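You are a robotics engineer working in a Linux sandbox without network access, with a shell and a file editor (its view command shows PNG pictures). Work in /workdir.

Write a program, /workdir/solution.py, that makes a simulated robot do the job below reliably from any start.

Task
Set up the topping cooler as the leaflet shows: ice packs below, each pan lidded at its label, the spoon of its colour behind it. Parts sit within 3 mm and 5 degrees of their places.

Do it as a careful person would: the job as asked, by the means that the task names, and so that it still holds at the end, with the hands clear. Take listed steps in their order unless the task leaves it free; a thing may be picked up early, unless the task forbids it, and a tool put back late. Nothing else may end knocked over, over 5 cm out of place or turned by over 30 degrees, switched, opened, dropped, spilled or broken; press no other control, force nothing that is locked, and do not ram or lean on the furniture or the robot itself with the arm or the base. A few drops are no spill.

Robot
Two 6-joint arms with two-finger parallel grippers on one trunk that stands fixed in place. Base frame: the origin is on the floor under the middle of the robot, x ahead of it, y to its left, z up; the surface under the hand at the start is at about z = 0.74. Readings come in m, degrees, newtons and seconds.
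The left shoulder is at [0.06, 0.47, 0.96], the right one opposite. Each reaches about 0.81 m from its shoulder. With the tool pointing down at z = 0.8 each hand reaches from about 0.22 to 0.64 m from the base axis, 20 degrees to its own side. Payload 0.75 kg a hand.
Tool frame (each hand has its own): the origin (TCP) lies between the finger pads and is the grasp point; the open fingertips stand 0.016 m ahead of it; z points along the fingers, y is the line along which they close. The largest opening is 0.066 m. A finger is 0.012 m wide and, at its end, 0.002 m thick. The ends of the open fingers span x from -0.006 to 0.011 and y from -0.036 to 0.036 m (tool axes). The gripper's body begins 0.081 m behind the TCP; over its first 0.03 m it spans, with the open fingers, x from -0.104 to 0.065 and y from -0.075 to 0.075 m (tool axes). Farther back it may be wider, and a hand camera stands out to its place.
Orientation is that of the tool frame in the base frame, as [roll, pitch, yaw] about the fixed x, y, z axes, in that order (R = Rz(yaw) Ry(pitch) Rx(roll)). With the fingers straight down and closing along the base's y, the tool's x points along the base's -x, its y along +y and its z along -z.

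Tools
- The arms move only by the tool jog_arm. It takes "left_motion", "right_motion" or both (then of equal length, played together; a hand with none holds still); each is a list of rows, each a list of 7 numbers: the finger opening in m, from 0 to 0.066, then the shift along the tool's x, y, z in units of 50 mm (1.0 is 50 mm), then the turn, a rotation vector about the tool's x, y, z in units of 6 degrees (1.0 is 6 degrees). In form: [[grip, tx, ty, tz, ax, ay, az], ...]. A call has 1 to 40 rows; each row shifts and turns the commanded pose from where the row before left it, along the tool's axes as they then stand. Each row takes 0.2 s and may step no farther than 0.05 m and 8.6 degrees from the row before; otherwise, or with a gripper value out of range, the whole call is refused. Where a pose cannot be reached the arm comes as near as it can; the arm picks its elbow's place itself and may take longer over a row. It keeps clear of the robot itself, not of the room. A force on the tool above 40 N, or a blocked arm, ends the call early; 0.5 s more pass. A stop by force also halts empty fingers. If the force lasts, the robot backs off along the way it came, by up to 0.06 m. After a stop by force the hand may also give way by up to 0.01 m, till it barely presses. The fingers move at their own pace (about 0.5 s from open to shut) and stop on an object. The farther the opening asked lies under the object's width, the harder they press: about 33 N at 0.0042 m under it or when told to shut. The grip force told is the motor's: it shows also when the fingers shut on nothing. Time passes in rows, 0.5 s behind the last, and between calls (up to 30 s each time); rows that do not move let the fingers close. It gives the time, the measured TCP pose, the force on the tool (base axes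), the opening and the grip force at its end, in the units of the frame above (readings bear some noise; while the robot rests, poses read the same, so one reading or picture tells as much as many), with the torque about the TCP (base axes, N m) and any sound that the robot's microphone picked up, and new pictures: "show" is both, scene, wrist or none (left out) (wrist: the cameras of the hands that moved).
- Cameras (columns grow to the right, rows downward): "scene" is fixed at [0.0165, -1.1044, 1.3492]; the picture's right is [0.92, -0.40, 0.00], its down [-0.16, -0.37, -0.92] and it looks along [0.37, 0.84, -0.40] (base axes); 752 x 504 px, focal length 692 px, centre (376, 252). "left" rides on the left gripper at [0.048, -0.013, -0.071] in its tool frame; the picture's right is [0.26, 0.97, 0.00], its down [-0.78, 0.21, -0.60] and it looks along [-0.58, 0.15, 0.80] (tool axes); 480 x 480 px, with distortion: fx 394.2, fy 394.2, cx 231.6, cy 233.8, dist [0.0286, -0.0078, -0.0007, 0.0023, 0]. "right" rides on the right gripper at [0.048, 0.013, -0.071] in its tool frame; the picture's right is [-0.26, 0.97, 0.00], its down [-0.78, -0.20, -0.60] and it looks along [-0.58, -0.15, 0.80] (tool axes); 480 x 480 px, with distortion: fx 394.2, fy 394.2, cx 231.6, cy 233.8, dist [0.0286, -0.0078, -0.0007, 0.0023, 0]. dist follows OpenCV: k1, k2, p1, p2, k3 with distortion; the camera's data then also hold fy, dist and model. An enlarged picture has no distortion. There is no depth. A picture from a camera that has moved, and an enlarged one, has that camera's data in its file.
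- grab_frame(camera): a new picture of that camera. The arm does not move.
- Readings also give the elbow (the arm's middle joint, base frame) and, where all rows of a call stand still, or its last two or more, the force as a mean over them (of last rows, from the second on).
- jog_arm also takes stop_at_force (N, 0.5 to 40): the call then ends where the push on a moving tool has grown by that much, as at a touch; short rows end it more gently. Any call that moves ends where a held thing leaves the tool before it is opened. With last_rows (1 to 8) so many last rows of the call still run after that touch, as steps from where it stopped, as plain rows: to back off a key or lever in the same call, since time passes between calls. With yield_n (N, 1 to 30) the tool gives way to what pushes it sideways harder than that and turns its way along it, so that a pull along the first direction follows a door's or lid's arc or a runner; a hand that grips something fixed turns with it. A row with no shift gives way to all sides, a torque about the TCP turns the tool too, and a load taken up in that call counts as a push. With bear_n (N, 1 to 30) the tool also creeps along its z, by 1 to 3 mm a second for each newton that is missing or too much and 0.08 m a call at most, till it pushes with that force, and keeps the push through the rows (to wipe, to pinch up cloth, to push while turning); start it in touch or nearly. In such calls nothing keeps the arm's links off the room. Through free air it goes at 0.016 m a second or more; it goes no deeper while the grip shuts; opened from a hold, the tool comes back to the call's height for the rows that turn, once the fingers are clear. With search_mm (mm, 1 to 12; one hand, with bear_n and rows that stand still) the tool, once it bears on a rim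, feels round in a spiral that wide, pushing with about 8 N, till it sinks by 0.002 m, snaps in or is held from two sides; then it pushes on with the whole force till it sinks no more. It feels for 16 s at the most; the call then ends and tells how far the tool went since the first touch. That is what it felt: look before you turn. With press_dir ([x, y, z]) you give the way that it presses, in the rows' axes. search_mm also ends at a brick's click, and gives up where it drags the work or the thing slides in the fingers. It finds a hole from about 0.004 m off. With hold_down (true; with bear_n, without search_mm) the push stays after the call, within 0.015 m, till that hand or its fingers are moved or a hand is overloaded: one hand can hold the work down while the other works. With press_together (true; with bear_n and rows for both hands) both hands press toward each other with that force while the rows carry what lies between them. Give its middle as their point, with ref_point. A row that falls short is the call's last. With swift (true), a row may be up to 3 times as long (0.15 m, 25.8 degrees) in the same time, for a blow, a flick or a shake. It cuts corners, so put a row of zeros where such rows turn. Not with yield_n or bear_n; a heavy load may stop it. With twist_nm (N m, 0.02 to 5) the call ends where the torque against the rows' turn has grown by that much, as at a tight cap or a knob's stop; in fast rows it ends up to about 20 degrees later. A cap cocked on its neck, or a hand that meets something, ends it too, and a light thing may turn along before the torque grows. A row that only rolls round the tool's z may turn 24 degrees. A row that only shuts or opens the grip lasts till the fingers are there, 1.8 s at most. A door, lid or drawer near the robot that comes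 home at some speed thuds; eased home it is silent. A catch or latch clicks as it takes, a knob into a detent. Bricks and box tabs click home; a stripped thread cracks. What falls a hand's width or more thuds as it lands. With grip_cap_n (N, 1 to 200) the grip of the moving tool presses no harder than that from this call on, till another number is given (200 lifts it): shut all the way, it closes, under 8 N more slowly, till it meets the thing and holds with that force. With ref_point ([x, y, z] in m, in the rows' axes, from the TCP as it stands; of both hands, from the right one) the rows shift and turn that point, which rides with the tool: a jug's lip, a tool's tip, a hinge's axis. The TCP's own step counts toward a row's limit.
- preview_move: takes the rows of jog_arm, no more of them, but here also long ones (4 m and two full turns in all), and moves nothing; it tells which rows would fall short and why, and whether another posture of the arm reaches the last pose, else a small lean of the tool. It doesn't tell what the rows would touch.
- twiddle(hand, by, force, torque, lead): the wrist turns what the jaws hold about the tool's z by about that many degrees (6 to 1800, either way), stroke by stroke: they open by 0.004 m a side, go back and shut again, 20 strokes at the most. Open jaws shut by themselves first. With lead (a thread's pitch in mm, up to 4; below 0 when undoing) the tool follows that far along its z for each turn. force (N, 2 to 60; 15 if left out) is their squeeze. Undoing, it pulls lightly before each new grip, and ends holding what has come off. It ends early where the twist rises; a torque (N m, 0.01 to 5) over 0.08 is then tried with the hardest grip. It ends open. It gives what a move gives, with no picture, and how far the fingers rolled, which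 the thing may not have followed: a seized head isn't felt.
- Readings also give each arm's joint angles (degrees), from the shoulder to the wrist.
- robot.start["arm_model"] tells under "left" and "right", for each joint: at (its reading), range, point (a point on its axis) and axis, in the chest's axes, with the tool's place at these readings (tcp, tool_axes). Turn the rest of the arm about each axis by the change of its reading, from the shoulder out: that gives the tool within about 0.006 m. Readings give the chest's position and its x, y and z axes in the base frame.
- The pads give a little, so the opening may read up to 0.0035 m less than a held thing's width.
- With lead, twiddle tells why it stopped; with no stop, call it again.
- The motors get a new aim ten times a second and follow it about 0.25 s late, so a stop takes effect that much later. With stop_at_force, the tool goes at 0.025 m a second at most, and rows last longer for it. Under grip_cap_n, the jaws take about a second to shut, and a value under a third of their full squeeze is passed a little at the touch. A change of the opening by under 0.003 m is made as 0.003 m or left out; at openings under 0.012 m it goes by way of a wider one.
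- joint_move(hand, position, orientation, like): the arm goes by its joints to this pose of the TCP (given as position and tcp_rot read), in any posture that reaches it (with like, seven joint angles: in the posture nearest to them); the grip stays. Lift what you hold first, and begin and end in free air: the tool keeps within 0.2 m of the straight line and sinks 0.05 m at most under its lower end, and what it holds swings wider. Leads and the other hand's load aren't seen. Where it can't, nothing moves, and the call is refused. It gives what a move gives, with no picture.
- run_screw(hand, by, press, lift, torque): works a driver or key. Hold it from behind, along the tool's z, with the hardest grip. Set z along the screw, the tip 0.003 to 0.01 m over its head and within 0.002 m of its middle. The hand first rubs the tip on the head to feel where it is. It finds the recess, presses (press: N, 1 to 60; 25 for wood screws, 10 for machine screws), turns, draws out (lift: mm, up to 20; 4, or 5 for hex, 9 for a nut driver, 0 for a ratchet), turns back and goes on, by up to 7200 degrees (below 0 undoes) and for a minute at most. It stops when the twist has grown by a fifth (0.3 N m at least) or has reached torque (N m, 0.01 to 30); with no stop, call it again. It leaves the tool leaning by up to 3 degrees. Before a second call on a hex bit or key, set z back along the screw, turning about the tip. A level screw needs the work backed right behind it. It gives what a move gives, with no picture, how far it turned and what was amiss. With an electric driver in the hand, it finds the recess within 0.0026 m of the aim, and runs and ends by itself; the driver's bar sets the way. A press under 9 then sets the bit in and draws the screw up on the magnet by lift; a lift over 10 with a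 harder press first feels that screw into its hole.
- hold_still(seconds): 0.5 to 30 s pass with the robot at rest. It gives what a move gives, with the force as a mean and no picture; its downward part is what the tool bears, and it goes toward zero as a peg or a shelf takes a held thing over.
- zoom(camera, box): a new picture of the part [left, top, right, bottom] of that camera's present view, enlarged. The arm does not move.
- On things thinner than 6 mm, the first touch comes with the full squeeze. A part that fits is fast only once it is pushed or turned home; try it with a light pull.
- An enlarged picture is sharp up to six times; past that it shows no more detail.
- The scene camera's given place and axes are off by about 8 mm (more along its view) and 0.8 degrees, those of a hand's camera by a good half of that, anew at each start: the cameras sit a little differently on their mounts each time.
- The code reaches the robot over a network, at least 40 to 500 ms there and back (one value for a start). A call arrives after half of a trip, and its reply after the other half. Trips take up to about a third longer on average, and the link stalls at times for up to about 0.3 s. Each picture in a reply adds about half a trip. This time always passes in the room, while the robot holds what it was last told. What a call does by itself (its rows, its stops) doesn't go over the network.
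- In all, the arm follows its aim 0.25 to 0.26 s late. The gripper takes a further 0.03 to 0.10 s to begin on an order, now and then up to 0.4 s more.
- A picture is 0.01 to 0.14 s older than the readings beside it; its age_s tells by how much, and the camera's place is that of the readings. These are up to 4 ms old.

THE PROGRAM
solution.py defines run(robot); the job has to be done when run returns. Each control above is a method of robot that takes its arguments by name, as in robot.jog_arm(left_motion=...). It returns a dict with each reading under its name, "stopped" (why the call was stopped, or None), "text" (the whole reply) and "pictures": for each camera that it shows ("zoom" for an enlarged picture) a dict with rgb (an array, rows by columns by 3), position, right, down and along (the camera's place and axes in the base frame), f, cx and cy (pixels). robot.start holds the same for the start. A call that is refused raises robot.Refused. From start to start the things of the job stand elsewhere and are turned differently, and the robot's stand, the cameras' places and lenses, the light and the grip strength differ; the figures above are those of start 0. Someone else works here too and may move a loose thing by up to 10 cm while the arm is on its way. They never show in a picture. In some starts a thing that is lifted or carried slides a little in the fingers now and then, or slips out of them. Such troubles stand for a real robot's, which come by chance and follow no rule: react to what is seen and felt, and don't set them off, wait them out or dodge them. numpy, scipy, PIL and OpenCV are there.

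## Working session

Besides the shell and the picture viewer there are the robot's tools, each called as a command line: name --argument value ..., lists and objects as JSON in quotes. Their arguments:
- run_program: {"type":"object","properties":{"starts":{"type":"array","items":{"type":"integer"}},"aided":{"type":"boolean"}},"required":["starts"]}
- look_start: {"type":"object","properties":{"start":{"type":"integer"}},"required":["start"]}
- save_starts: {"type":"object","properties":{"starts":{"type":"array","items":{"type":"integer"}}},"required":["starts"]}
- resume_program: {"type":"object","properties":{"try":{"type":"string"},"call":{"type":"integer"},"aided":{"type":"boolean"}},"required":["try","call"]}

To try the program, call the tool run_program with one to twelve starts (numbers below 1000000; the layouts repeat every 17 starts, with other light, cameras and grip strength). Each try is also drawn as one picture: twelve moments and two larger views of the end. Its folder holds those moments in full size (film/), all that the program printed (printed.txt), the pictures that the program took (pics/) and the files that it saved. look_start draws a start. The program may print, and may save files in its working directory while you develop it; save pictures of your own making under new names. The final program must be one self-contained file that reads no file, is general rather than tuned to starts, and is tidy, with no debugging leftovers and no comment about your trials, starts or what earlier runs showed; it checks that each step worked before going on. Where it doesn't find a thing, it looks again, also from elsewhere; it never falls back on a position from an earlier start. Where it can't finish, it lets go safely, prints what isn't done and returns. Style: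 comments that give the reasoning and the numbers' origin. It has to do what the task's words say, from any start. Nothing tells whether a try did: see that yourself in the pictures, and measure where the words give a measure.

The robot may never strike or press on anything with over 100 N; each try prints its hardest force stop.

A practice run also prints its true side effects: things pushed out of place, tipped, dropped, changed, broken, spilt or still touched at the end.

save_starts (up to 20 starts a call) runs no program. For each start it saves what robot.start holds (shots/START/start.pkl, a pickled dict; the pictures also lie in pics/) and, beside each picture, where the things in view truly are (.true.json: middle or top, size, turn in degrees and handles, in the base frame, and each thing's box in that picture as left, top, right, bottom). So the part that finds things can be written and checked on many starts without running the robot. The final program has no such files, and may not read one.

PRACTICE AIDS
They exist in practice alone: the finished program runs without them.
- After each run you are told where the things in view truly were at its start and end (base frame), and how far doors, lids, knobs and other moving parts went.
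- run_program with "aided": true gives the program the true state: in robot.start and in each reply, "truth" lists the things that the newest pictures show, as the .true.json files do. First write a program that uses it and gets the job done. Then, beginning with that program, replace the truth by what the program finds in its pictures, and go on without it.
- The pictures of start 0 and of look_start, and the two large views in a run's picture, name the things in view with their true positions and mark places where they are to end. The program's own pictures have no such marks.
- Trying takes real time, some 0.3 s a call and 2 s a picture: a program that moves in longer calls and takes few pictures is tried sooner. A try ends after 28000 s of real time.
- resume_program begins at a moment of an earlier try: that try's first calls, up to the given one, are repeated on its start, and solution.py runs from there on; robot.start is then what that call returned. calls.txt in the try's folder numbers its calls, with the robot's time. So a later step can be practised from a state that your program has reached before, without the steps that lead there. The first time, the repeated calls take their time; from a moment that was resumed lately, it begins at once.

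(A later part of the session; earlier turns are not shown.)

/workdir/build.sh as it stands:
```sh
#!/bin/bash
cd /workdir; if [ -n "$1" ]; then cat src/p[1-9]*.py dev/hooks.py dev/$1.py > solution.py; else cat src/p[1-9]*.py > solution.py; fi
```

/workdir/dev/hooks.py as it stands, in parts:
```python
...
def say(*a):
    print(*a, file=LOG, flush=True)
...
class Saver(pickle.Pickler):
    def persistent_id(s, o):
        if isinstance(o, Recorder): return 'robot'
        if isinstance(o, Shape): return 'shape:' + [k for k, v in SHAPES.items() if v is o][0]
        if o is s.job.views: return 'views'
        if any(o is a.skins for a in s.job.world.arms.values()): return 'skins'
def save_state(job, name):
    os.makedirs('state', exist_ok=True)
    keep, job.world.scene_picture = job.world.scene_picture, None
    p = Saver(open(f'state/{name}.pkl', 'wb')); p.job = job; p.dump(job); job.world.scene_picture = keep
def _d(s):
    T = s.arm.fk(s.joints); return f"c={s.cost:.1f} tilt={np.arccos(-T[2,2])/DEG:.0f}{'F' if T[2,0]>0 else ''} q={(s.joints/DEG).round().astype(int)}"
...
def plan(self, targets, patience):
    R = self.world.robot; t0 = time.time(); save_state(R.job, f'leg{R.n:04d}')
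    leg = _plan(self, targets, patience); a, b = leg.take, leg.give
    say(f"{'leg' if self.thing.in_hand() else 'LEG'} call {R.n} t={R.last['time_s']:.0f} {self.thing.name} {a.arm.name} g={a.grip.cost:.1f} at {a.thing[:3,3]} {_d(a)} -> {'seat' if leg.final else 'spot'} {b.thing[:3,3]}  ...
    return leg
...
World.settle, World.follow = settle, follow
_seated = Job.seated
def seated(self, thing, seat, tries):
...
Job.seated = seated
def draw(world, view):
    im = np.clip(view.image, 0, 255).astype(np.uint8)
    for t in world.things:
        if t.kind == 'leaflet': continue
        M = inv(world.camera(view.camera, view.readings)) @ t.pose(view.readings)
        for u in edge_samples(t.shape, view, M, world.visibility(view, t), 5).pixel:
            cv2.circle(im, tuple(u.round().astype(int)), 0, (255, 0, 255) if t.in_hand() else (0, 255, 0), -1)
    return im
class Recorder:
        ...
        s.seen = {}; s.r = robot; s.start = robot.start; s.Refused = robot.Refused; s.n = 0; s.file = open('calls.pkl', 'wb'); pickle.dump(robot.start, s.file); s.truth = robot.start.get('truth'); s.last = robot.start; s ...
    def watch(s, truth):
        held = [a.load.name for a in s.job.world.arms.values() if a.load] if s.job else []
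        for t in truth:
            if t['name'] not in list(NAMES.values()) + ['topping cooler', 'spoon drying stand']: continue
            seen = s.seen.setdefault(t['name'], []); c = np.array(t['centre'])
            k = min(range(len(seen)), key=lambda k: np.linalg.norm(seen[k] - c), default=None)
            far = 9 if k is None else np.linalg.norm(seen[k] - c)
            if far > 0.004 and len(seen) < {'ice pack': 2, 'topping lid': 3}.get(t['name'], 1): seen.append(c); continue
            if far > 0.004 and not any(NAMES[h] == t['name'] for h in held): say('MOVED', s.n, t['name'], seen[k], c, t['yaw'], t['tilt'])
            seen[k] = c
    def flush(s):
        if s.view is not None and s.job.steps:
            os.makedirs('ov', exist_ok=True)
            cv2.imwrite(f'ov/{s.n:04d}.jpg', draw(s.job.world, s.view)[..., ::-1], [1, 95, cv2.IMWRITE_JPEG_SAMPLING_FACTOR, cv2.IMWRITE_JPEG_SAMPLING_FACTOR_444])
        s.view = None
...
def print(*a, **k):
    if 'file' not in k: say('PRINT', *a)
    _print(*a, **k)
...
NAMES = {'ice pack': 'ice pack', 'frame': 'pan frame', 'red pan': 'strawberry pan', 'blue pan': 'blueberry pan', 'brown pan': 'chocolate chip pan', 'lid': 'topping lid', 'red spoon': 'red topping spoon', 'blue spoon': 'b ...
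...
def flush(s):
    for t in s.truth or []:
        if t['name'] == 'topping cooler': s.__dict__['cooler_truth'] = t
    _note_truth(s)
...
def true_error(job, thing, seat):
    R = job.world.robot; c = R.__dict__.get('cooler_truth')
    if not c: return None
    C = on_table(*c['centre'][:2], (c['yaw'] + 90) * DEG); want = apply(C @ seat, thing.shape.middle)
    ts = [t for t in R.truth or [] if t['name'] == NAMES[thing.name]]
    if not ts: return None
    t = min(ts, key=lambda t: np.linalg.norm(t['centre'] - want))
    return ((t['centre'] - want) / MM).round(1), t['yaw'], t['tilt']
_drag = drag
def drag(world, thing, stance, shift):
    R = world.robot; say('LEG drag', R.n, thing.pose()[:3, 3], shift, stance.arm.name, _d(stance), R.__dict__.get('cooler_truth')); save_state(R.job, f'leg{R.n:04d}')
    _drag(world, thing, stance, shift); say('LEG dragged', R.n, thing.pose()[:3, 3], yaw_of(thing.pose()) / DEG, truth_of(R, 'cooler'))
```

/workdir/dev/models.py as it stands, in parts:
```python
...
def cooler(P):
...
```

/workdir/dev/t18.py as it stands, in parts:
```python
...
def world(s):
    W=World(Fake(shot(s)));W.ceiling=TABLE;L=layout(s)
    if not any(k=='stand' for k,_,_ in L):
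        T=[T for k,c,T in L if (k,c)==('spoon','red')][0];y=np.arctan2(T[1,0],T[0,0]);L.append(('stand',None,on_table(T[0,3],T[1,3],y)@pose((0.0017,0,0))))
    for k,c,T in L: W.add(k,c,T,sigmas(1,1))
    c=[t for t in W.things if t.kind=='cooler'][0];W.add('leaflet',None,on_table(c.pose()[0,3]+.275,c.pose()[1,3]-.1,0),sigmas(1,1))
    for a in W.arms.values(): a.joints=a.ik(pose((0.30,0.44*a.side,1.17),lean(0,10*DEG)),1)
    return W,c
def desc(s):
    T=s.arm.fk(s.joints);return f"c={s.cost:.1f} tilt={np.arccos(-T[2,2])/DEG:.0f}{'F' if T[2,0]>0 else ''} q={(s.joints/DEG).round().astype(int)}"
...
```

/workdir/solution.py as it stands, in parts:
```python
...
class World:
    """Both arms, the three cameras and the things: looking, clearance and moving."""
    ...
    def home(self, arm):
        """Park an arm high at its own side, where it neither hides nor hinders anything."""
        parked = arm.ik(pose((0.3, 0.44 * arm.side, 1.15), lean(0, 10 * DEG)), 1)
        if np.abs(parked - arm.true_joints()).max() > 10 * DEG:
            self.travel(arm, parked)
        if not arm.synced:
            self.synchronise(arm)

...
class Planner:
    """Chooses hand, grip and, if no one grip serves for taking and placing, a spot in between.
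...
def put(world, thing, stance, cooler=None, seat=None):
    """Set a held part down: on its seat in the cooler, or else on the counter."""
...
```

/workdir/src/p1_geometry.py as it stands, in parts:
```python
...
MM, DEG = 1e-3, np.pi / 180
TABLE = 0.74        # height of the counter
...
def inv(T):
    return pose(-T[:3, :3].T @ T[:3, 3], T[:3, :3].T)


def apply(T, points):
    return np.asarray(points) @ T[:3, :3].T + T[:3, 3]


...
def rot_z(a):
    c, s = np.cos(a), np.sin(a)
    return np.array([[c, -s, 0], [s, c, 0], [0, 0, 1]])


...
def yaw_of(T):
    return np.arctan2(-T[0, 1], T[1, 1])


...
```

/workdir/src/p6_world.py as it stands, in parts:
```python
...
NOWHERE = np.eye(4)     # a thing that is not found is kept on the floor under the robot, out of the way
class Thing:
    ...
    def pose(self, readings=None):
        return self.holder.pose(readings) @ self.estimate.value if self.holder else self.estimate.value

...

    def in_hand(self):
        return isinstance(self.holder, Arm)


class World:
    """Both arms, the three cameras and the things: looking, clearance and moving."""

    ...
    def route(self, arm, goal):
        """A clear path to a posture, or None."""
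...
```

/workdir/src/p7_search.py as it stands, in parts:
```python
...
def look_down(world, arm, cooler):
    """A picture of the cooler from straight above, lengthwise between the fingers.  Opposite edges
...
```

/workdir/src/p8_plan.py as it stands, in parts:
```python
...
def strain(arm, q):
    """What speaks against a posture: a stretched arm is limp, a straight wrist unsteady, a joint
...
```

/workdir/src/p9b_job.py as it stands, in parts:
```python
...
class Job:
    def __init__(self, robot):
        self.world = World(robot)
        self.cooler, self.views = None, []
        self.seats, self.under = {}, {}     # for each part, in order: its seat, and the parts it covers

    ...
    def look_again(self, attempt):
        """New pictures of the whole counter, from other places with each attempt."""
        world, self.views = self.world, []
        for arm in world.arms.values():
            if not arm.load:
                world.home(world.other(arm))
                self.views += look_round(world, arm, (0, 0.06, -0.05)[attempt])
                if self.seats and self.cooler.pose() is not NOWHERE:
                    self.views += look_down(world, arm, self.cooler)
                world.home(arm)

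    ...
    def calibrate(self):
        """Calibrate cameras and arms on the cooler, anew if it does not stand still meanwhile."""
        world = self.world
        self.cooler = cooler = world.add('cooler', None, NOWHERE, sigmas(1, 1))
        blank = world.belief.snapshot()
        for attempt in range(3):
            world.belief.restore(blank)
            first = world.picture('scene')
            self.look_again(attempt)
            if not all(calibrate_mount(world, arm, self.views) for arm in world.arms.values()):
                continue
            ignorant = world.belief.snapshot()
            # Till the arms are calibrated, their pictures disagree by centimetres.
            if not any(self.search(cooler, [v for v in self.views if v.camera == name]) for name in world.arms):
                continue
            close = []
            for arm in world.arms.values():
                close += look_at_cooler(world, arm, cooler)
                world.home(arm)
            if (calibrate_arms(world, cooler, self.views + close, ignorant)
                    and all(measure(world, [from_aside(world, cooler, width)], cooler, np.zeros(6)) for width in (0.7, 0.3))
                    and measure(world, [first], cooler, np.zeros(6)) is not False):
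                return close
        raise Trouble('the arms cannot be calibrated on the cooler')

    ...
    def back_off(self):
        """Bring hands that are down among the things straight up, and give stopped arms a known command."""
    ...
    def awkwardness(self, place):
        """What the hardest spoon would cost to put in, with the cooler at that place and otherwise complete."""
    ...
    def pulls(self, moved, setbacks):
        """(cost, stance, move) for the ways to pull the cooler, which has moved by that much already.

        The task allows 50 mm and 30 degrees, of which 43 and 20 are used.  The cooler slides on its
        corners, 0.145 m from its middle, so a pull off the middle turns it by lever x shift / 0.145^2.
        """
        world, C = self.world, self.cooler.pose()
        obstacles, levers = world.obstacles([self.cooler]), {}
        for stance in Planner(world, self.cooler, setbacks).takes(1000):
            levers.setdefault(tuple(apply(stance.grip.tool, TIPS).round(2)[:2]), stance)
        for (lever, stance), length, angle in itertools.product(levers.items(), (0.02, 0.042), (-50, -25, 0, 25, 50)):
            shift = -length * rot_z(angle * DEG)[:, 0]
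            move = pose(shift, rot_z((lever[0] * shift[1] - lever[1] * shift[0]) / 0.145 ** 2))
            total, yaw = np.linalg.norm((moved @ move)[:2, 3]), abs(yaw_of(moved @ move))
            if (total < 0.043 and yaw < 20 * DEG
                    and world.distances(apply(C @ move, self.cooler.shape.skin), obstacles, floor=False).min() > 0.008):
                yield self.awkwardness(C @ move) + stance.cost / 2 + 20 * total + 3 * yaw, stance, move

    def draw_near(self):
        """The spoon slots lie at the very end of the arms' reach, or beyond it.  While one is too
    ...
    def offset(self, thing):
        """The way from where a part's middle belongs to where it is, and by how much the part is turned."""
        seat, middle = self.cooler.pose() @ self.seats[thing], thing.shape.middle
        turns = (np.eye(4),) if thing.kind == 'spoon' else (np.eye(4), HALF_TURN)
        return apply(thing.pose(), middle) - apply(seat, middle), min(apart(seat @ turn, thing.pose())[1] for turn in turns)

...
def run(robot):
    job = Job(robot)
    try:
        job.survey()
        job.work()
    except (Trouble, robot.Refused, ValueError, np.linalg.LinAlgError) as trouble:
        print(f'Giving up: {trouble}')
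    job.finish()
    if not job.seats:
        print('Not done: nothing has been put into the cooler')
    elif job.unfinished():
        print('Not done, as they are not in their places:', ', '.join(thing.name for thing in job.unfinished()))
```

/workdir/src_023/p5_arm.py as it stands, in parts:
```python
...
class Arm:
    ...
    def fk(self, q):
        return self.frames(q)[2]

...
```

```bash
cd /workdir && python3 - <<'E'
import re
p='src/p6_world.py'; s=open(p).read()
s=s.replace("""    def in_hand(self):
        return isinstance(self.holder, Arm)
""","""    def in_hand(self):
        return isinstance(self.holder, Arm)

    def found(self):
        return self.pose()[2, 3] > TABLE / 2
""")
open(p,'w').write(s)
p='src/p9b_job.py'; s=open(p).read()
s=s.replace("self.cooler.pose() is not NOWHERE","self.cooler.found()")
open(p,'w').write(s)

p='dev/hooks.py'; s=open(p).read()
s=s.replace("""    keep, job.world.scene_picture = job.world.scene_picture, None
    p = Saver(open(f'state/{name}.pkl', 'wb')); p.job = job; p.dump(job); job.world.scene_picture = keep
""","""    p = Saver(open(f'state/{name}.pkl', 'wb')); p.job = job; p.dump(job)
""")
s=s.replace("job.steps","job.seats")
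a=s.index("_seated = Job.seated"); b=s.index("def draw(world, view):")
s=s[:a]+'''_inspect = inspect
def inspect(world, arm, cooler, latest=None):
    _inspect(world, arm, cooler, latest); job = world.robot.job
    for t in job.seats:
        if t.holder is cooler:
            d, a = job.offset(t)
            say('  OFF' if t is latest or latest is None else '  off', arm.name, t.name, (cooler.pose()[:3, :3].T @ d / MM).round(1), round(a / DEG, 1), 'TRUE', true_error(job, t, job.seats[t]))
_find_again = Job.find_again
def find_again(self, thing):
    R = self.world.robot; say('FIND', R.n, thing.name, thing.pose()[:3, 3]); save_state(self, f'leg{R.n:04d}'); t0 = time.time()
    _find_again(self, thing)
    say('FOUND', R.n, thing.name, apply(thing.pose(), thing.shape.middle), round(yaw_of(thing.pose()) / DEG), thing.pose()[2, :3], thing.holder and thing.holder.name, R.seen.get(NAMES.get(thing.name, 'topping cooler')), f'{time.time() - t0:.0f}s')
Job.find_again = find_again
'''+s[b:]
a=s.index("    def watch(s, truth):"); b=s.index("    def flush(s):")
s=s[:a]+'''    def watch(s, truth):
        for name in {t['name'] for t in truth}:
            s.seen[name] = [(t['centre'], t['yaw'], t['tilt']) for t in truth if t['name'] == name]
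'''+s[b:]
s=s.replace("""    return ((t['centre'] - want) / MM).round(1), t['yaw'], t['tilt']""","""    return (C[:3, :3].T @ (t['centre'] - want) / MM).round(1), round((t['yaw'] - c['yaw'] + 45) % 90 - 45, 1), t['tilt']""")
s=s.replace("""def drag(world, thing, stance, shift):
    R = world.robot; say('LEG drag', R.n, thing.pose()[:3, 3], shift, stance.arm.name""","""def drag(world, thing, stance, shift):
    R = world.robot; say('LEG drag', R.n, thing.pose()[:3, 3], shift[:2, 3], round(yaw_of(shift) / DEG), stance.arm.name""")
open(p,'w').write(s)
E
cat dev/e8.py dev/e10.py dev/e11.py dev/lib.py dev/t18.py dev/sum.sh dev/bad.sh; ls runs runs/023*; cat dev/base.py
```

```text
_work = Job.work
def work(self):
    self.steps = self.steps[-3:]
    _work(self)
Job.work = work
def body(R, job, W):
    L, Rt = W.arms['left'], W.arms['right']; sp = L.load
    for yaw in (-90, -45, 0):
        P = pose((0.33, 0.0, 0.93), rot_z(yaw * DEG))
        T = P @ inv(sp.estimate.value)
        q = next((q for q in (L.reach(T, 1), L.reach(T, -1)) if q is not None), None)
        say('spoon', yaw, q)
        if q is None: continue
        W.home(Rt); W.travel(L, q)
        W.picture('scene', apply(sp.pose(), (0, 0, 0.065)), 0.16)
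        W.picture('left')
        for heading in (60, 90, 120):
            for tilt in (55, 50, 60):
                T = W.aim(Rt, apply(sp.pose(), (0, 0, 0.065)), (heading + 180) * DEG, -tilt * DEG, 0.2)
                q = next((q for q in (Rt.reach(T, 1), Rt.reach(T, -1)) if q is not None), None)
                if q is not None and W.try_travel(Rt, q):
                    W.picture('right'); W.picture('right', apply(sp.pose(), (0, 0, 0.065)), 0.15); W.picture('right', apply(sp.pose(), (0, 0, 0.03)), 0.075); say('view', yaw, heading, tilt); break
def run(robot): resumed(robot, '019_start0', 'pic0067', body)
"""offline helpers: loads src as one module"""
import glob,pickle,sys,json,time,os
exec(''.join(open(f).read() for f in sorted(glob.glob('/workdir/src/p[1-9]*.py'))))
np.set_printoptions(precision=3, suppress=True, linewidth=170)
log=print
class Fake:
    class Refused(Exception): pass
    def __init__(s,start): s.start=start
def shot(n): return pickle.load(open(f'/workdir/shots/{n}/start.pkl','rb'))
def calls(run,start=None):
    f=glob.glob(f'/workdir/runs/{run:03d}_*/calls.pkl')[0]
    st,cs=pickle.load(open(f,'rb'))
    for name,kw,r in cs:
        if r:
            for p in r['pictures'].values(): p['rgb']=cv2.imdecode(p['rgb'],-1)
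    return st,cs
def save(ims,fn,cols=3):
    h=max(i.shape[0] for i in ims);w=max(i.shape[1] for i in ims);rows=(len(ims)+cols-1)//cols;M=np.zeros((rows*h,cols*w,3),np.uint8)
    for k,i in enumerate(ims): M[k//cols*h:k//cols*h+i.shape[0],k%cols*w:k%cols*w+i.shape[1]]=np.clip(i,0,255) if i.ndim==3 else np.clip(i,0,255)[...,None]
    cv2.imwrite(fn,M[...,::-1])
def overlay(view,items,scale=1,visible=None):
    im=cv2.resize(np.clip(view.image,0,255).astype(np.uint8),None,fx=scale,fy=scale,interpolation=cv2.INTER_CUBIC)
    for it in items:
        S,M=it[:2];vis=it[2] if len(it)>2 else (lambda p:np.ones(len(p),bool));col=it[3] if len(it)>3 else (0,255,0)
        for u in edge_samples(S,view,M,vis,4).pixel: cv2.circle(im,tuple(((u+.5)*scale-.5).round().astype(int)),0 if scale<2 else 1,col,-1)
    return im
KIND={'ice pack':('ice pack',None,0),'pan frame':('frame',None,0),'strawberry pan':('pan','red',90),'blueberry pan':('pan','blue',90),'chocolate chip pan':('pan','brown',90),'topping lid':('lid',None,90),'red topping spoon':('spoon','red',90),'blue topping spoon':('spoon','blue',90),'brown topping spoon':('spoon','brown',90),'spoon drying stand':('stand',None,90),'topping cooler':('cooler',None,90)}
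def truth_pose(t):
    kind,colour,dy=KIND.get(t['name'],('leaflet',None,90) if 'leaflet' in t['name'] else (None,None,0))
    if kind is None: return None
    R=rot_z((t['yaw']+dy)*DEG)
    if kind=='spoon':
        R=R@rot_y(t['tilt']*DEG); return kind,colour,pose(np.array(t['centre'])-R[:,2]*0.065,R)
    return kind,colour,pose([t['centre'][0],t['centre'][1],t['centre'][2]-t['size'][2]/2],R)
def layout(n):
    out=[]
    for f in glob.glob(f'/workdir/shots/{n}/pics/*.true.json'):
        for t in json.load(open(f))['things']:
            p=truth_pose(t)
            if p and not any(p[0]==o[0] and np.linalg.norm(p[2][:3,3]-o[2][:3,3])<0.005 for o in out): out.append(p)
    if not any(o[0]=='cooler' for o in out): out.append(('cooler',None,on_table(.544,{9:.02,16:-.03}[n],0)))
    return out
def calls(run,start,decode=True):
    f=open(f'/workdir/runs/{run:03d}_start{start}/calls.pkl','rb');st=pickle.load(f);cs=[]
    if isinstance(st,tuple): st,cs=st
    while True:
        try: cs.append(pickle.load(f))
        except Exception: break
    for name,kw,r in cs:
        if r and decode:
            for p in r['pictures'].values(): p['rgb']=cv2.imdecode(p['rgb'],-1)
    return st,cs
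def replay(run,start):
    st,cs=calls(run,start);W=World(Fake(st));views=[]
    for k,(name,kw,r) in enumerate(cs):
        if not r: continue
        if 'left_position' in r:
            for a in W.arms.values(): a.note(r)
        for c,p in r['pictures'].items():
            c=kw.get('camera',c)
            if c in W.arms: W.arms[c].note_picture(p)
            v=View(p,c,W.readings());v.truth=r.get('truth');v.call=k+1;views.append(v)
    return W,views
import copy
SUPPORT=globals().get('SUPPORT') or {k:0.25 for k in SHAPES}
def fingers(W,views):
    for name,arm in W.arms.items():
        vs=[v for v in views if v.camera==name]
        m=copy.copy(vs[0]);m.image=np.mean([v.image for v in vs[:4]],0)
        S=draw_fingers(vs[0].readings[name].opening);model=lambda:inv(arm.mount.value)
        M,cov=W.belief.expect(model,[arm.mount])
        f=fit_edges(S,m,M,cov,lambda p:np.ones(len(p),bool))
        W.belief.fuse(model,[arm.mount],f.pose,f.information)
def calibrated(run,s,n=None):
    W,views=replay(run,s);fingers(W,views)
    T=[T for k,c,T in layout(s%17) if k=='cooler'][0]
    c=W.add('cooler',None,T,sigmas(np.array([20,20,1.2]),np.array([.15,.15,4])))
    for v in views[::-1]:
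        for a in W.arms.values(): a.unsettle(0)
        f=W.fit(v,c)
        if f and f.support>.25 and f.count>100: W.belief.fuse(*W.relation(v,c),f.pose,f.information)
    for a in W.arms.values(): a.unsettle(0)
    W.fix=c.pose()@inv(T)
    return W,views
class Loader(pickle.Unpickler):
    def find_class(s, module, name):
        return globals()[name] if module=='soln' else super().find_class(module, name)
    def persistent_load(s, key): return s.robot if key == 'robot' else SHAPES[key[6:]] if key.startswith('shape:') else [] if key == 'views' else {}
def state(run,start,name,st=None):
    L=Loader(open(f'/workdir/runs/{run:03d}_start{start}/state/{name}.pkl','rb'));L.robot=Fake(st);return L.load()
def commands(st,cs):
    """per jog call: (n, arm, command joints per row, joints after, reply)"""
    W=World(Fake(st));cmd={n:a.command.copy() for n,a in W.arms.items()};out=[]
    for k,(name,kw,r) in enumerate(cs):
        if not r: continue
        if 'left_position' in r:
            for a in W.arms.values(): a.note(r)
        if name=='joint_move': cmd[kw['hand']]=pose(kw['position'],Rotation.from_euler('xyz',kw['orientation'],degrees=True).as_matrix())
        if name=='jog_arm':
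            for n,a in W.arms.items():
                if n+'_motion' in kw:
                    qs=[]
                    for row in kw[n+'_motion']:
                        cmd[n]=cmd[n]@pose(np.array(row[1:4])*.05,rot(np.array(row[4:])*6*DEG));qs.append(a.ik(cmd[n],np.sign(a.joints[4])))
                    out.append((k+1,n,qs,a.joints.copy(),r))
    return out
from lib import *
import lib
lib.log=lambda *a:0
def world(s):
    W=World(Fake(shot(s)));W.ceiling=TABLE;L=layout(s)
    if not any(k=='stand' for k,_,_ in L):
        T=[T for k,c,T in L if (k,c)==('spoon','red')][0];y=np.arctan2(T[1,0],T[0,0]);L.append(('stand',None,on_table(T[0,3],T[1,3],y)@pose((0.0017,0,0))))
    for k,c,T in L: W.add(k,c,T,sigmas(1,1))
    c=[t for t in W.things if t.kind=='cooler'][0];W.add('leaflet',None,on_table(c.pose()[0,3]+.275,c.pose()[1,3]-.1,0),sigmas(1,1))
    for a in W.arms.values(): a.joints=a.ik(pose((0.30,0.44*a.side,1.17),lean(0,10*DEG)),1)
    return W,c
def desc(s):
    T=s.arm.fk(s.joints);return f"c={s.cost:.1f} tilt={np.arccos(-T[2,2])/DEG:.0f}{'F' if T[2,0]>0 else ''} q={(s.joints/DEG).round().astype(int)}"
if __name__=='__main__':
  for s in map(int,sys.argv[1:]):
    W,c=world(s);C=c.pose();P=lambda x,y,z,yaw=0:C@pose(np.array([x,y,z])*MM,rot_z(yaw*DEG))
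    get=lambda k,col=None:[t for t in W.things if t.kind==k and t.colour==col]
    Y=dict(red=79,blue=0,brown=-79)
    ice=sorted(get('ice pack'),key=lambda t:t.pose()[0,3]);lids=sorted(get('lid'),key=lambda t:t.pose()[0,3])
    jobs=[(ice[0],P(-14,-58,12,90)),(ice[1],P(-14,58,12,90)),(get('frame')[0],P(-14,0,58,90))]+[(get('pan',k)[0],P(-14,y,36)) for k,y in Y.items()]+[(t,P(-14,y,90)) for t,y in zip(lids,Y.values())]+[(get('spoon',k)[0],P(76,Y[k],16)) for k in('brown','red','blue')]
    J=Job.__new__(Job);J.world=W;J.cooler=c;J.steps=[(t,inv(C)@T) for t,T in jobs];t0=time.time();w0=J.awkwardness(np.zeros(3))
    def drag(world,thing,stance,shift): print('== drag',shift,stance.arm.name,desc(stance));thing.estimate.value=shifted(thing.pose(),shift)
    lib.drag=drag;J.draw_near();jobs=[(t,c.pose()@T) for t,T in J.steps]
    print('== layout',s,C[:2,3],round(w0,1),round(J.awkwardness(np.zeros(3)),1),f'{time.time()-t0:.0f}s')
    for t,T in jobs:
        tg=releases(t.kind,T)
        out=[]
        for n in range(4):
            t0=time.time()
            try:
                leg=Planner(W,t,[]).plan(tg,5+2*n);a=leg.take;arm=a.arm;W.home=lambda a:0
                other=W.other(arm);other.joints=other.ik(pose((0.30,0.44*other.side,1.15),lean(0,10*DEG)),1);arm.opening=a.grip.opening
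                r1=W.route(arm,arm.ik(shifted(arm.fk(a.joints),UP*LOOK),np.sign(a.joints[4])))
                arm.joints=a.joints;arm.opening=a.grip.width;W.hand_over(t,arm,sigmas(1,1),squared(t.pose(),a.grip,arm.tool()));arm.grip=a.grip._replace()
                arm.joints=arm.ik(shifted(arm.fk(a.joints),UP*(.074 if t.kind=='spoon' and n==0 else .03)),np.sign(a.joints[4]))
                t1=time.time();leg2=Planner(W,t,[]).plan(tg,6+2*n);b=leg2.give;fin=leg2.final;t2=time.time()
                q=arm.ik(shifted(arm.fk(b.joints),UP*(ENTRY[t.kind][0]*MM if fin else .03)),np.sign(b.joints[4]));r2=W.route(arm,q);t3=time.time()
                arm.joints=arm.ik(shifted(arm.fk(b.joints),UP*LOOK),np.sign(b.joints[4]));W.hand_over(t,None,sigmas(1,1),b.thing)
                if arm.joints is None: arm.joints=q;out.append('NORISE')
            except Trouble as e: out.append(f'FAIL {e}');break
            out.append(f"{arm.name[0]}{'' if r1 else ' NOWAY1'}{'' if r2 else ' NOWAY2'}{'' if leg.final==fin else ' CHANGED'} {leg.cost:.0f}/{leg2.cost:.0f}{'B' if min(a.joints[4],b.joints[4])<0 else ''} {'seat' if fin else b.thing[:2,3].round(2)} {t1-t0:.0f}+{t2-t1:.0f}+{t3-t2:.0f}s")
            if fin: break
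        print(f'{t.name:11s}',' | '.join(out),flush=True)
        W.hand_over(t,None,sigmas(1,1),T)
#!/bin/bash
for d in /workdir/runs/$1_start${2:-*}; do echo "=== $d"; grep -E "^LEG|off seat|PRINT|STOPPED|SOUND|REFUSED|MOVED|END|Error" $d/log.txt | sed -E 's/ g=[0-9.]+//; s/ q=\[[^]]*\]//g; s/array//; s/  +/ /g; s/ call//; s/tilt=//g; s/ 0\.7[0-9]* *\]/]/g' | cut -c1-${3:-150}; done
#!/bin/bash
for d in /workdir/runs/$1_start${2:-*}; do echo "=== $d $(grep -c '^LEG' $d/log.txt) legs"; grep -E "off seat.*False|PRINT|STOPPED|SOUND|REFUSED|MOVED|END|Error" $d/log.txt | sed -E 's/array//; s/  +/ /g' | uniq -c | cut -c5-${3:-170} | head -${4:-14}; done
runs:
002_start11
003_start11
004_start4
005_start13
006_start13
007_start8
008_start1
009_start0
010_start0
010_start12
010_start3
011_start4
012_start0
013_start0
014_start0
015_start0
016_start0
017_start0
017_start5
018_start0
019_start0
020_start0
021_start0
022_start1
022_start2
022_start3
023_start0
023_start1
023_start2
023_start3
023_start4
023_start7

runs/023_start0:
calls.pkl
calls.txt
film
film.png
log.txt
ov
pics
printed.txt
solution.py
state

runs/023_start1:
calls.pkl
calls.txt
film
film.png
log.txt
ov
pics
printed.txt
solution.py
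state

runs/023_start2:
calls.pkl
calls.txt
film
film.png
log.txt
ov
pics
printed.txt
solution.py
state

runs/023_start3:
calls.pkl
calls.txt
film
film.png
log.txt
ov
pics
printed.txt
solution.py
state

runs/023_start4:
calls.pkl
calls.txt
film
film.png
log.txt
ov
pics
printed.txt
solution.py
state

runs/023_start7:
calls.pkl
calls.txt
film
film.png
log.txt
ov
pics
printed.txt
solution.py
state
import numpy as np, pickle, time, json
from scipy.spatial.transform import Rotation as Rot
np.set_printoptions(precision=4,suppress=True,linewidth=160)
def pose(p,R):
    T=np.eye(4);T[:3,:3]=R;T[:3,3]=p;return T
def rpy(a): return Rot.from_euler('xyz',a,degrees=True).as_matrix()
def rv(v): return Rot.from_rotvec(v).as_matrix()
def logR(R): return Rot.from_matrix(R).as_rotvec()
def inv(T): return pose(-T[:3,:3].T@T[:3,3],T[:3,:3].T)
def tool(yaw,tilt=0,side=0):
    "yaw: heading in which the fingers lean by tilt"
    return rpy([0,0,yaw])@rpy([0,-tilt,0])@rpy([side,0,0])@np.diag([-1.,1,-1])
def reading(r,h): return pose(r[h+'_position'],rpy(r[h+'_tcp_rot']))
class Dev:
    def __init__(s,robot):
        s.robot=robot; s.r=robot.start; s.cmd={h:reading(s.r,h) for h in('left','right')}; s.grip={'left':0.066,'right':0.066}; s.log=[]
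    def note(s,tag,r):
        s.r=r
        d={k:v for k,v in r.items() if k not in('text',)}
        d['tag']=tag; d['cmd']={h:c.copy() for h,c in s.cmd.items()}
        s.log.append(d); return r
    def save(s): pickle.dump((s.robot.start,s.log),open('log.pkl','wb'))
    def rows(s,h,T,step=0.03,turn=6):
        A=s.cmd[h]; d=T[:3,3]-A[:3,3]; w=logR(A[:3,:3].T@T[:3,:3])
        n=int(max(1,np.ceil(np.linalg.norm(d)/step),np.ceil(np.degrees(np.linalg.norm(w))/turn)))
        out=[]
        for i in range(n):
            R=A[:3,:3]@rv(w*i/n)
            out.append([s.grip[h],*(R.T@d/n/0.05),*(np.degrees(w)/n/6)])
        return [[float(x) for x in r] for r in out]
    def go(s,h,T,tag='',step=0.03,turn=6,**kw):
        rows=s.rows(h,T,step,turn)
        while rows:
            r=s.robot.jog_arm(**{h+'_motion':rows[:40]},**kw); rows=rows[40:]
        s.cmd[h]=T.copy()
        if r['stopped']: print('STOPPED',r['stopped'])
        return s.note(tag,r)
    def err(s,h,T):
        M=reading(s.r,h); return np.r_[(M[:3,3]-T[:3,3])*1e3,np.degrees(logR(M[:3,:3]@T[:3,:3].T))]
    def fingers(s,h,w,**kw):
        s.grip[h]=w
        return s.note('fingers',s.robot.jog_arm(**{h+'_motion':[[w,0,0,0,0,0,0]]},**kw))
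    def pic(s,c,tag=''): return s.note(tag,s.robot.grab_frame(camera=c))
    def zoom(s,c,box,tag=''): return s.note(tag,s.robot.zoom(camera=c,box=[int(b) for b in box]))
SH={'left':np.array([0.06,0.47,0.96]),'right':np.array([0.06,-0.47,0.96])}
SG={'left':-1,'right':1}
def Rz(a): c,s=np.cos(a),np.sin(a); return np.array([[c,-s,0],[s,c,0],[0,0,1.]])
def Ry(a): c,s=np.cos(a),np.sin(a); return np.array([[c,0,s],[0,1.,0],[-s,0,c]])
UP=np.array([0.05955,0,0.3]);FORE=0.3;HAND=0.2
def fk(h,q):
    q=np.radians(q);s=SG[h]
    A=Rz(s*q[0]);F=A@Ry(q[1]+q[2]);W=SH[h]+A@Ry(q[1])@UP+F[:,2]*FORE
    R=F@Rz(s*q[3])@Ry(q[4])@Rz(s*q[5])
    return pose(W+R[:,2]*HAND,R)
def ik(h,T):
    s=SG[h];R=T[:3,:3];W=T[:3,3]-HAND*R[:,2]-SH[h]
    az=np.arctan2(W[1],W[0]);r=np.hypot(W[0],W[1]);d=np.linalg.norm(W);L=np.linalg.norm(UP)
    if d>L+FORE-1e-4: return None
    e=np.arctan2(W[2],r);a=np.arccos((L*L+d*d-FORE**2)/(2*L*d));b=np.arccos((FORE**2+d*d-L*L)/(2*FORE*d))
    q1=np.arctan2(UP[2],UP[0])-(e+a);q12=np.pi/2-(e-b)
    M=(Rz(az)@Ry(q12)).T@R
    q4=np.arccos(np.clip(M[2,2],-1,1));q3=np.arctan2(M[1,2],M[0,2]);q5=np.arctan2(M[2,1],-M[2,0])
    return np.degrees([s*az,q1,q12-q1,s*q3,q4,s*q5])
def okq(q): return q is not None and -104<q[1]<68 and 18<q[2]<175 and abs(q[3])<170 and q[4]<123 and abs(q[5])<170
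def qread(r,h): return np.array(r[h+'_joint angles'])[[0,1,3,4,5,6]]
def camtool(h):
    s=-SG[h]
    R=np.array([[0.2572*s,-0.7748,-0.5775],[0.9664,0.207*s,0.1525*s],[0.0014*s,-0.5974,0.802]])
    U,_,V=np.linalg.svd(R); return pose([0.0483,-0.013*s,-0.0706],U@V)
def look_pose(h,target,yaw,tilt,dist,pix=(231.6,200)):
    R=tool(yaw,tilt);X=camtool(h);ray=R@X[:3,:3]@np.array([(pix[0]-231.6)/394.2,(pix[1]-233.8)/394.2,1]);ray/=np.linalg.norm(ray)
    return pose(np.array(target)-ray*dist-R@X[:3,3],R)
def pathok(h,A,B):
    w=logR(A[:3,:3].T@B[:3,:3]);q0=None
    for t in np.linspace(0,1,15):
        q=ik(h,pose(A[:3,3]*(1-t)+B[:3,3]*t,A[:3,:3]@rv(w*t)))
        if not okq(q) or q[4]<12: return False
    return True
def truth(r,name): return [t for t in r['truth'] if t['name']==name]
def campose(p): return pose(p['position'],np.c_[p['right'],p['down'],p['along']])
def proj(p,X,C=None):
    C=campose(p) if C is None else C
    Y=(np.asarray(X,float)-C[:3,3])@C[:3,:3];u=Y[...,:2]/Y[...,2:]
    if 'dist' in p:
        k1,k2,p1,p2,k3=p['dist'];x,y=u[...,0],u[...,1];r=x*x+y*y;g=1+k1*r+k2*r*r+k3*r**3
        u=np.stack([x*g+2*p1*x*y+p2*(r+2*x*x),y*g+p1*(r+2*y*y)+2*p2*x*y],-1)
    return u*[p['f'],p.get('fy',p['f'])]+[p['cx'],p['cy']]
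def zoombox(p,X,size):
    H,W=p['rgb'].shape[:2];c=proj(p,X);hw=p['f']*size/np.linalg.norm(np.array(X)-p['position'])/2;hh=hw*H/W
    c=np.clip(c,[hw,hh],[W-hw,H-hh]);return [c[0]-hw,c[1]-hh,c[0]+hw,c[1]+hh]
```

```bash
cd /workdir/dev && python3 - <<'E'
s=open('t18.py').read()
a=s.index("    J=Job.__new__(Job)"); b=s.index("    for t,T in jobs:\n        tg")
s=s[:a]+'''    J=Job.__new__(Job);J.world=W;J.cooler=c;J.seats={t:inv(C)@T for t,T in jobs};t0=time.time();w0=J.awkwardness(C)
    def drag(world,thing,stance,move): print('== drag',move[:2,3],round(yaw_of(move)/DEG),stance.arm.name,desc(stance));thing.estimate.value=thing.pose()@move
    lib.drag=drag;lib.grasp=lambda *a:True;lib.inspect=lambda *a:0;J.draw_near();jobs=[(t,c.pose()@T) for t,T in J.seats.items()]
    print('== layout',s,C[:2,3],round(w0,1),round(J.awkwardness(c.pose()),1),f'{time.time()-t0:.0f}s')
    def look_from(arm,qs):
        r=W.route(arm,qs[0]);cam=inv(c.pose())@arm.fk(qs[0])@arm.mount.value
        print('   down',arm.name,bool(r),cam[:3,3],round(cam[0,1],2),(qs[0]/DEG).round(),round(strain(arm,qs[0]),1));return [1] if r else []
    W.look_from=look_from
    for arm in W.arms.values(): look_down(W,arm,c)
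    if os.environ.get('ONLY'): continue
'''+s[b:]
open('t18.py','w').write(s)
E
ONLY=1 python3 t18.py 0 1 3 4 6 7
```

```text
== drag [-0.027  0.032] -10 left c=0.3 tilt=20F q=[ -42   46   67  -18   54 -122]
== layout 0 [0.544 0.07 ] 11.0 1.6 11s
   down left True [0.035 0.012 0.35 ] -0.53 [ -29.   38.   49.  -24.   74. -127.] 0.6
   down right True [ 0.037 -0.094  0.333] -0.2 [ 38.  47.  42.  38.  55. 126.] 1.8
== layout 1 [ 0.544 -0.03 ] 4.2 4.2 1s
   down left True [0.008 0.059 0.345] -0.67 [ -39.   41.   47.  -16.   54. -154.] 1.0
   down right True [ 0.028 -0.053  0.345] -0.37 [ 29.  44.  43.  32.  69. 124.] 1.3
== drag [-0.038 -0.018] 4 left c=0.3 tilt=20F q=[ -36   51   59  -19   60 -118]
== layout 3 [0.594 0.07 ] 39.6 6.2 10s
   down left True [0.032 0.052 0.345] -0.3 [ -27.   44.   43.  -33.   70. -122.] 1.3
   down right True [-0.027 -0.055  0.345] -0.97 [  49.   45.   41.  -14.   57. -157.] 1.5
== layout 4 [0.544 0.12 ] 3.6 3.6 1s
   down left True [0.035 0.012 0.35 ] -0.53 [ -27.   37.   50.  -21.   71. -134.] 0.5
   down right True [-0.015 -0.1    0.333] -0.65 [ 44.  43.  50.  19.  39. 155.] 1.2
== layout 6 [0.544 0.02 ] 6.0 6.0 1s
   down left True [0.018 0.058 0.345] -0.53 [ -32.   38.   53.  -27.   58. -134.] 0.7
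   down right True [ 0.008 -0.059  0.346] -0.67 [ 38.  39.  51.  17.  53. 153.] 0.8
== drag [-0.042 -0.   ] 7 left c=0.4 tilt=30F q=[ -36   53   57  -30   55 -112]
== layout 7 [ 0.594 -0.03 ] 39.0 3.9 12s
   down left True [0.015 0.058 0.345] -0.57 [ -39.   44.   43.  -16.   56. -154.] 1.3
   down right True [ 0.011 -0.059  0.345] -0.63 [ 31.  39.  51.  28.  60. 133.] 0.8
```

```bash
cd /workdir/dev && cat > t32.py <<'E'
from t18 import *
for s in map(int,sys.argv[1:]):
    W,c=world(s);C=c.pose();P=lambda x,y,z,yaw=0:pose(np.array([x,y,z])*MM,rot_z(yaw*DEG))
    get=lambda k,col=None:[t for t in W.things if t.kind==k and t.colour==col]
    Y=dict(red=79,blue=0,brown=-79)
    ice=get('ice pack');lids=get('lid')
    jobs=[(ice[0],P(-14,-58,12,90)),(ice[1],P(-14,58,12,90)),(get('frame')[0],P(-14,0,58,90))]+[(get('pan',k)[0],P(-14,y,36)) for k,y in Y.items()]+[(t,P(-14,y,90)) for t,y in zip(lids,Y.values())]+[(get('spoon',k)[0],P(76,Y[k],16)) for k in('brown','red','blue')]
    J=Job.__new__(Job);J.world=W;J.cooler=c;J.seats=dict(jobs)
    ps=sorted(J.pulls(np.eye(4),[]),key=lambda p:p[0])
    for L in (0.02,0.042):
        print(s,L,[(round(c_,1),(m[:2,3]*1e3).round().tolist(),round(yaw_of(m)/DEG),st.arm.name[0]) for c_,st,m in ps if abs(np.linalg.norm(m[:2,3])-L)<1e-3][:3])
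E
python3 t32.py 0 2 8 13 3 7 | sed 's/np.float64//g'
```

```text
0 0.02 [((4.6), [-18.0, -8.0], 1, 'l'), ((4.7), [-13.0, 15.0], -7, 'r'), ((4.8), [-13.0, 15.0], -6, 'l')]
0 0.042 [((3.2), [-27.0, 32.0], -10, 'l'), ((3.2), [-27.0, 32.0], -12, 'l'), ((3.2), [-27.0, 32.0], -8, 'l')]
2 0.02 [((4.7), [-18.0, -8.0], 5, 'l'), ((4.7), [-18.0, -8.0], 7, 'l'), ((5.1), [-20.0, -0.0], 5, 'l')]
2 0.042 [((3.2), [-27.0, 32.0], -15, 'r')]
8 0.02 [((4.4), [-13.0, -15.0], 1, 'r'), ((4.5), [-13.0, -15.0], 2, 'l'), ((4.5), [-13.0, -15.0], 3, 'l')]
8 0.042 [((3.2), [-38.0, -18.0], 1, 'l'), ((3.2), [-38.0, -18.0], -2, 'l'), ((3.3), [-38.0, -18.0], 4, 'l')]
13 0.02 [((4.4), [-13.0, -15.0], 1, 'r'), ((4.5), [-13.0, -15.0], 2, 'l'), ((4.5), [-13.0, -15.0], 3, 'l')]
13 0.042 [((3.2), [-27.0, 32.0], -10, 'l'), ((3.2), [-38.0, -18.0], 1, 'l'), ((3.2), [-27.0, 32.0], -12, 'l')]
3 0.02 [((39.2), [-18.0, -8.0], -2, 'r'), ((39.2), [-20.0, -0.0], -5, 'r'), ((39.3), [-18.0, -8.0], -1, 'l')]
3 0.042 [((7.4), [-38.0, -18.0], 4, 'l'), ((7.5), [-38.0, -18.0], 7, 'l'), ((7.6), [-38.0, -18.0], 11, 'l')]
7 0.02 [((11.6), [-18.0, -8.0], 1, 'r'), ((11.6), [-18.0, -8.0], 2, 'r'), ((11.8), [-18.0, -8.0], -1, 'r')]
7 0.042 [((5.3), [-42.0, -0.0], 7, 'l'), ((5.5), [-42.0, -0.0], 10, 'l'), ((5.7), [-42.0, -0.0], 3, 'l')]
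```

```bash
cd /workdir && python3 - <<'E'
p='src/p9b_job.py'; s=open(p).read()
s=s.replace("stance.cost / 2 + 20 * total + 3 * yaw","stance.cost / 2 + 100 * total + 3 * yaw")
s=s.replace("""        world = self.world
        for arm in world.arms.values():
            for _ in range(3):
                try:
                    self.back_off()
                    if arm.load:
                        put(world, arm.load, Planner(world, arm.load, []).plan([], 0).give)
                    world.home(arm)
                    break
                except Trouble as trouble:
                    print(trouble)
""","""        world = self.world
        for arm in world.arms.values():
            for _ in range(3):
                try:
                    self.back_off()
                    if arm.load:
                        world.ceiling = TABLE
                        put(world, arm.load, Planner(world, arm.load, []).plan([], 0).give)
                    world.home(arm)
                    break
                except self.faults as trouble:
                    print(trouble)
""")
s=s.replace("""        self.world = World(robot)
        self.cooler, self.views""","""        self.world = World(robot)
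        self.faults = (Trouble, robot.Refused, ValueError, np.linalg.LinAlgError)
        self.cooler, self.views""")
s=s.replace("except (Trouble, robot.Refused, ValueError, np.linalg.LinAlgError) as trouble:\n        print(f'Giving up","except job.faults as trouble:\n        print(f'Giving up")
open(p,'w').write(s)
p='dev/hooks.py'; s=open(p).read()
s=s.replace("        if o is s.job.views: return 'views'\n","        if o is s.job.views: return 'views'\n        if o is s.job.faults: return 'faults'\n")
s=s.replace("else [] if key == 'views' else {}","else [] if key == 'views' else (Trouble,) if key == 'faults' else {}")
open(p,'w').write(s)
E
sed -i 's/off seat\.\*False|/FIND|FOUND|/' dev/bad.sh; sed -i 's/off seat|/OFF|FIND|FOUND|/' dev/sum.sh
./build.sh e8 && python3 -m pyflakes solution.py 2>/dev/null | head; cd /tmp && python3 -c "
import sys; sys.path.insert(0,'/workdir'); import solution; print('ok')"; rm -rf /workdir/__pycache__; df -h /workdir | tail -1; du -sh /workdir/runs
```

```text
ok
/dev/vda        252G  4.3G   77G   6% /
2.7G	/workdir/runs
```

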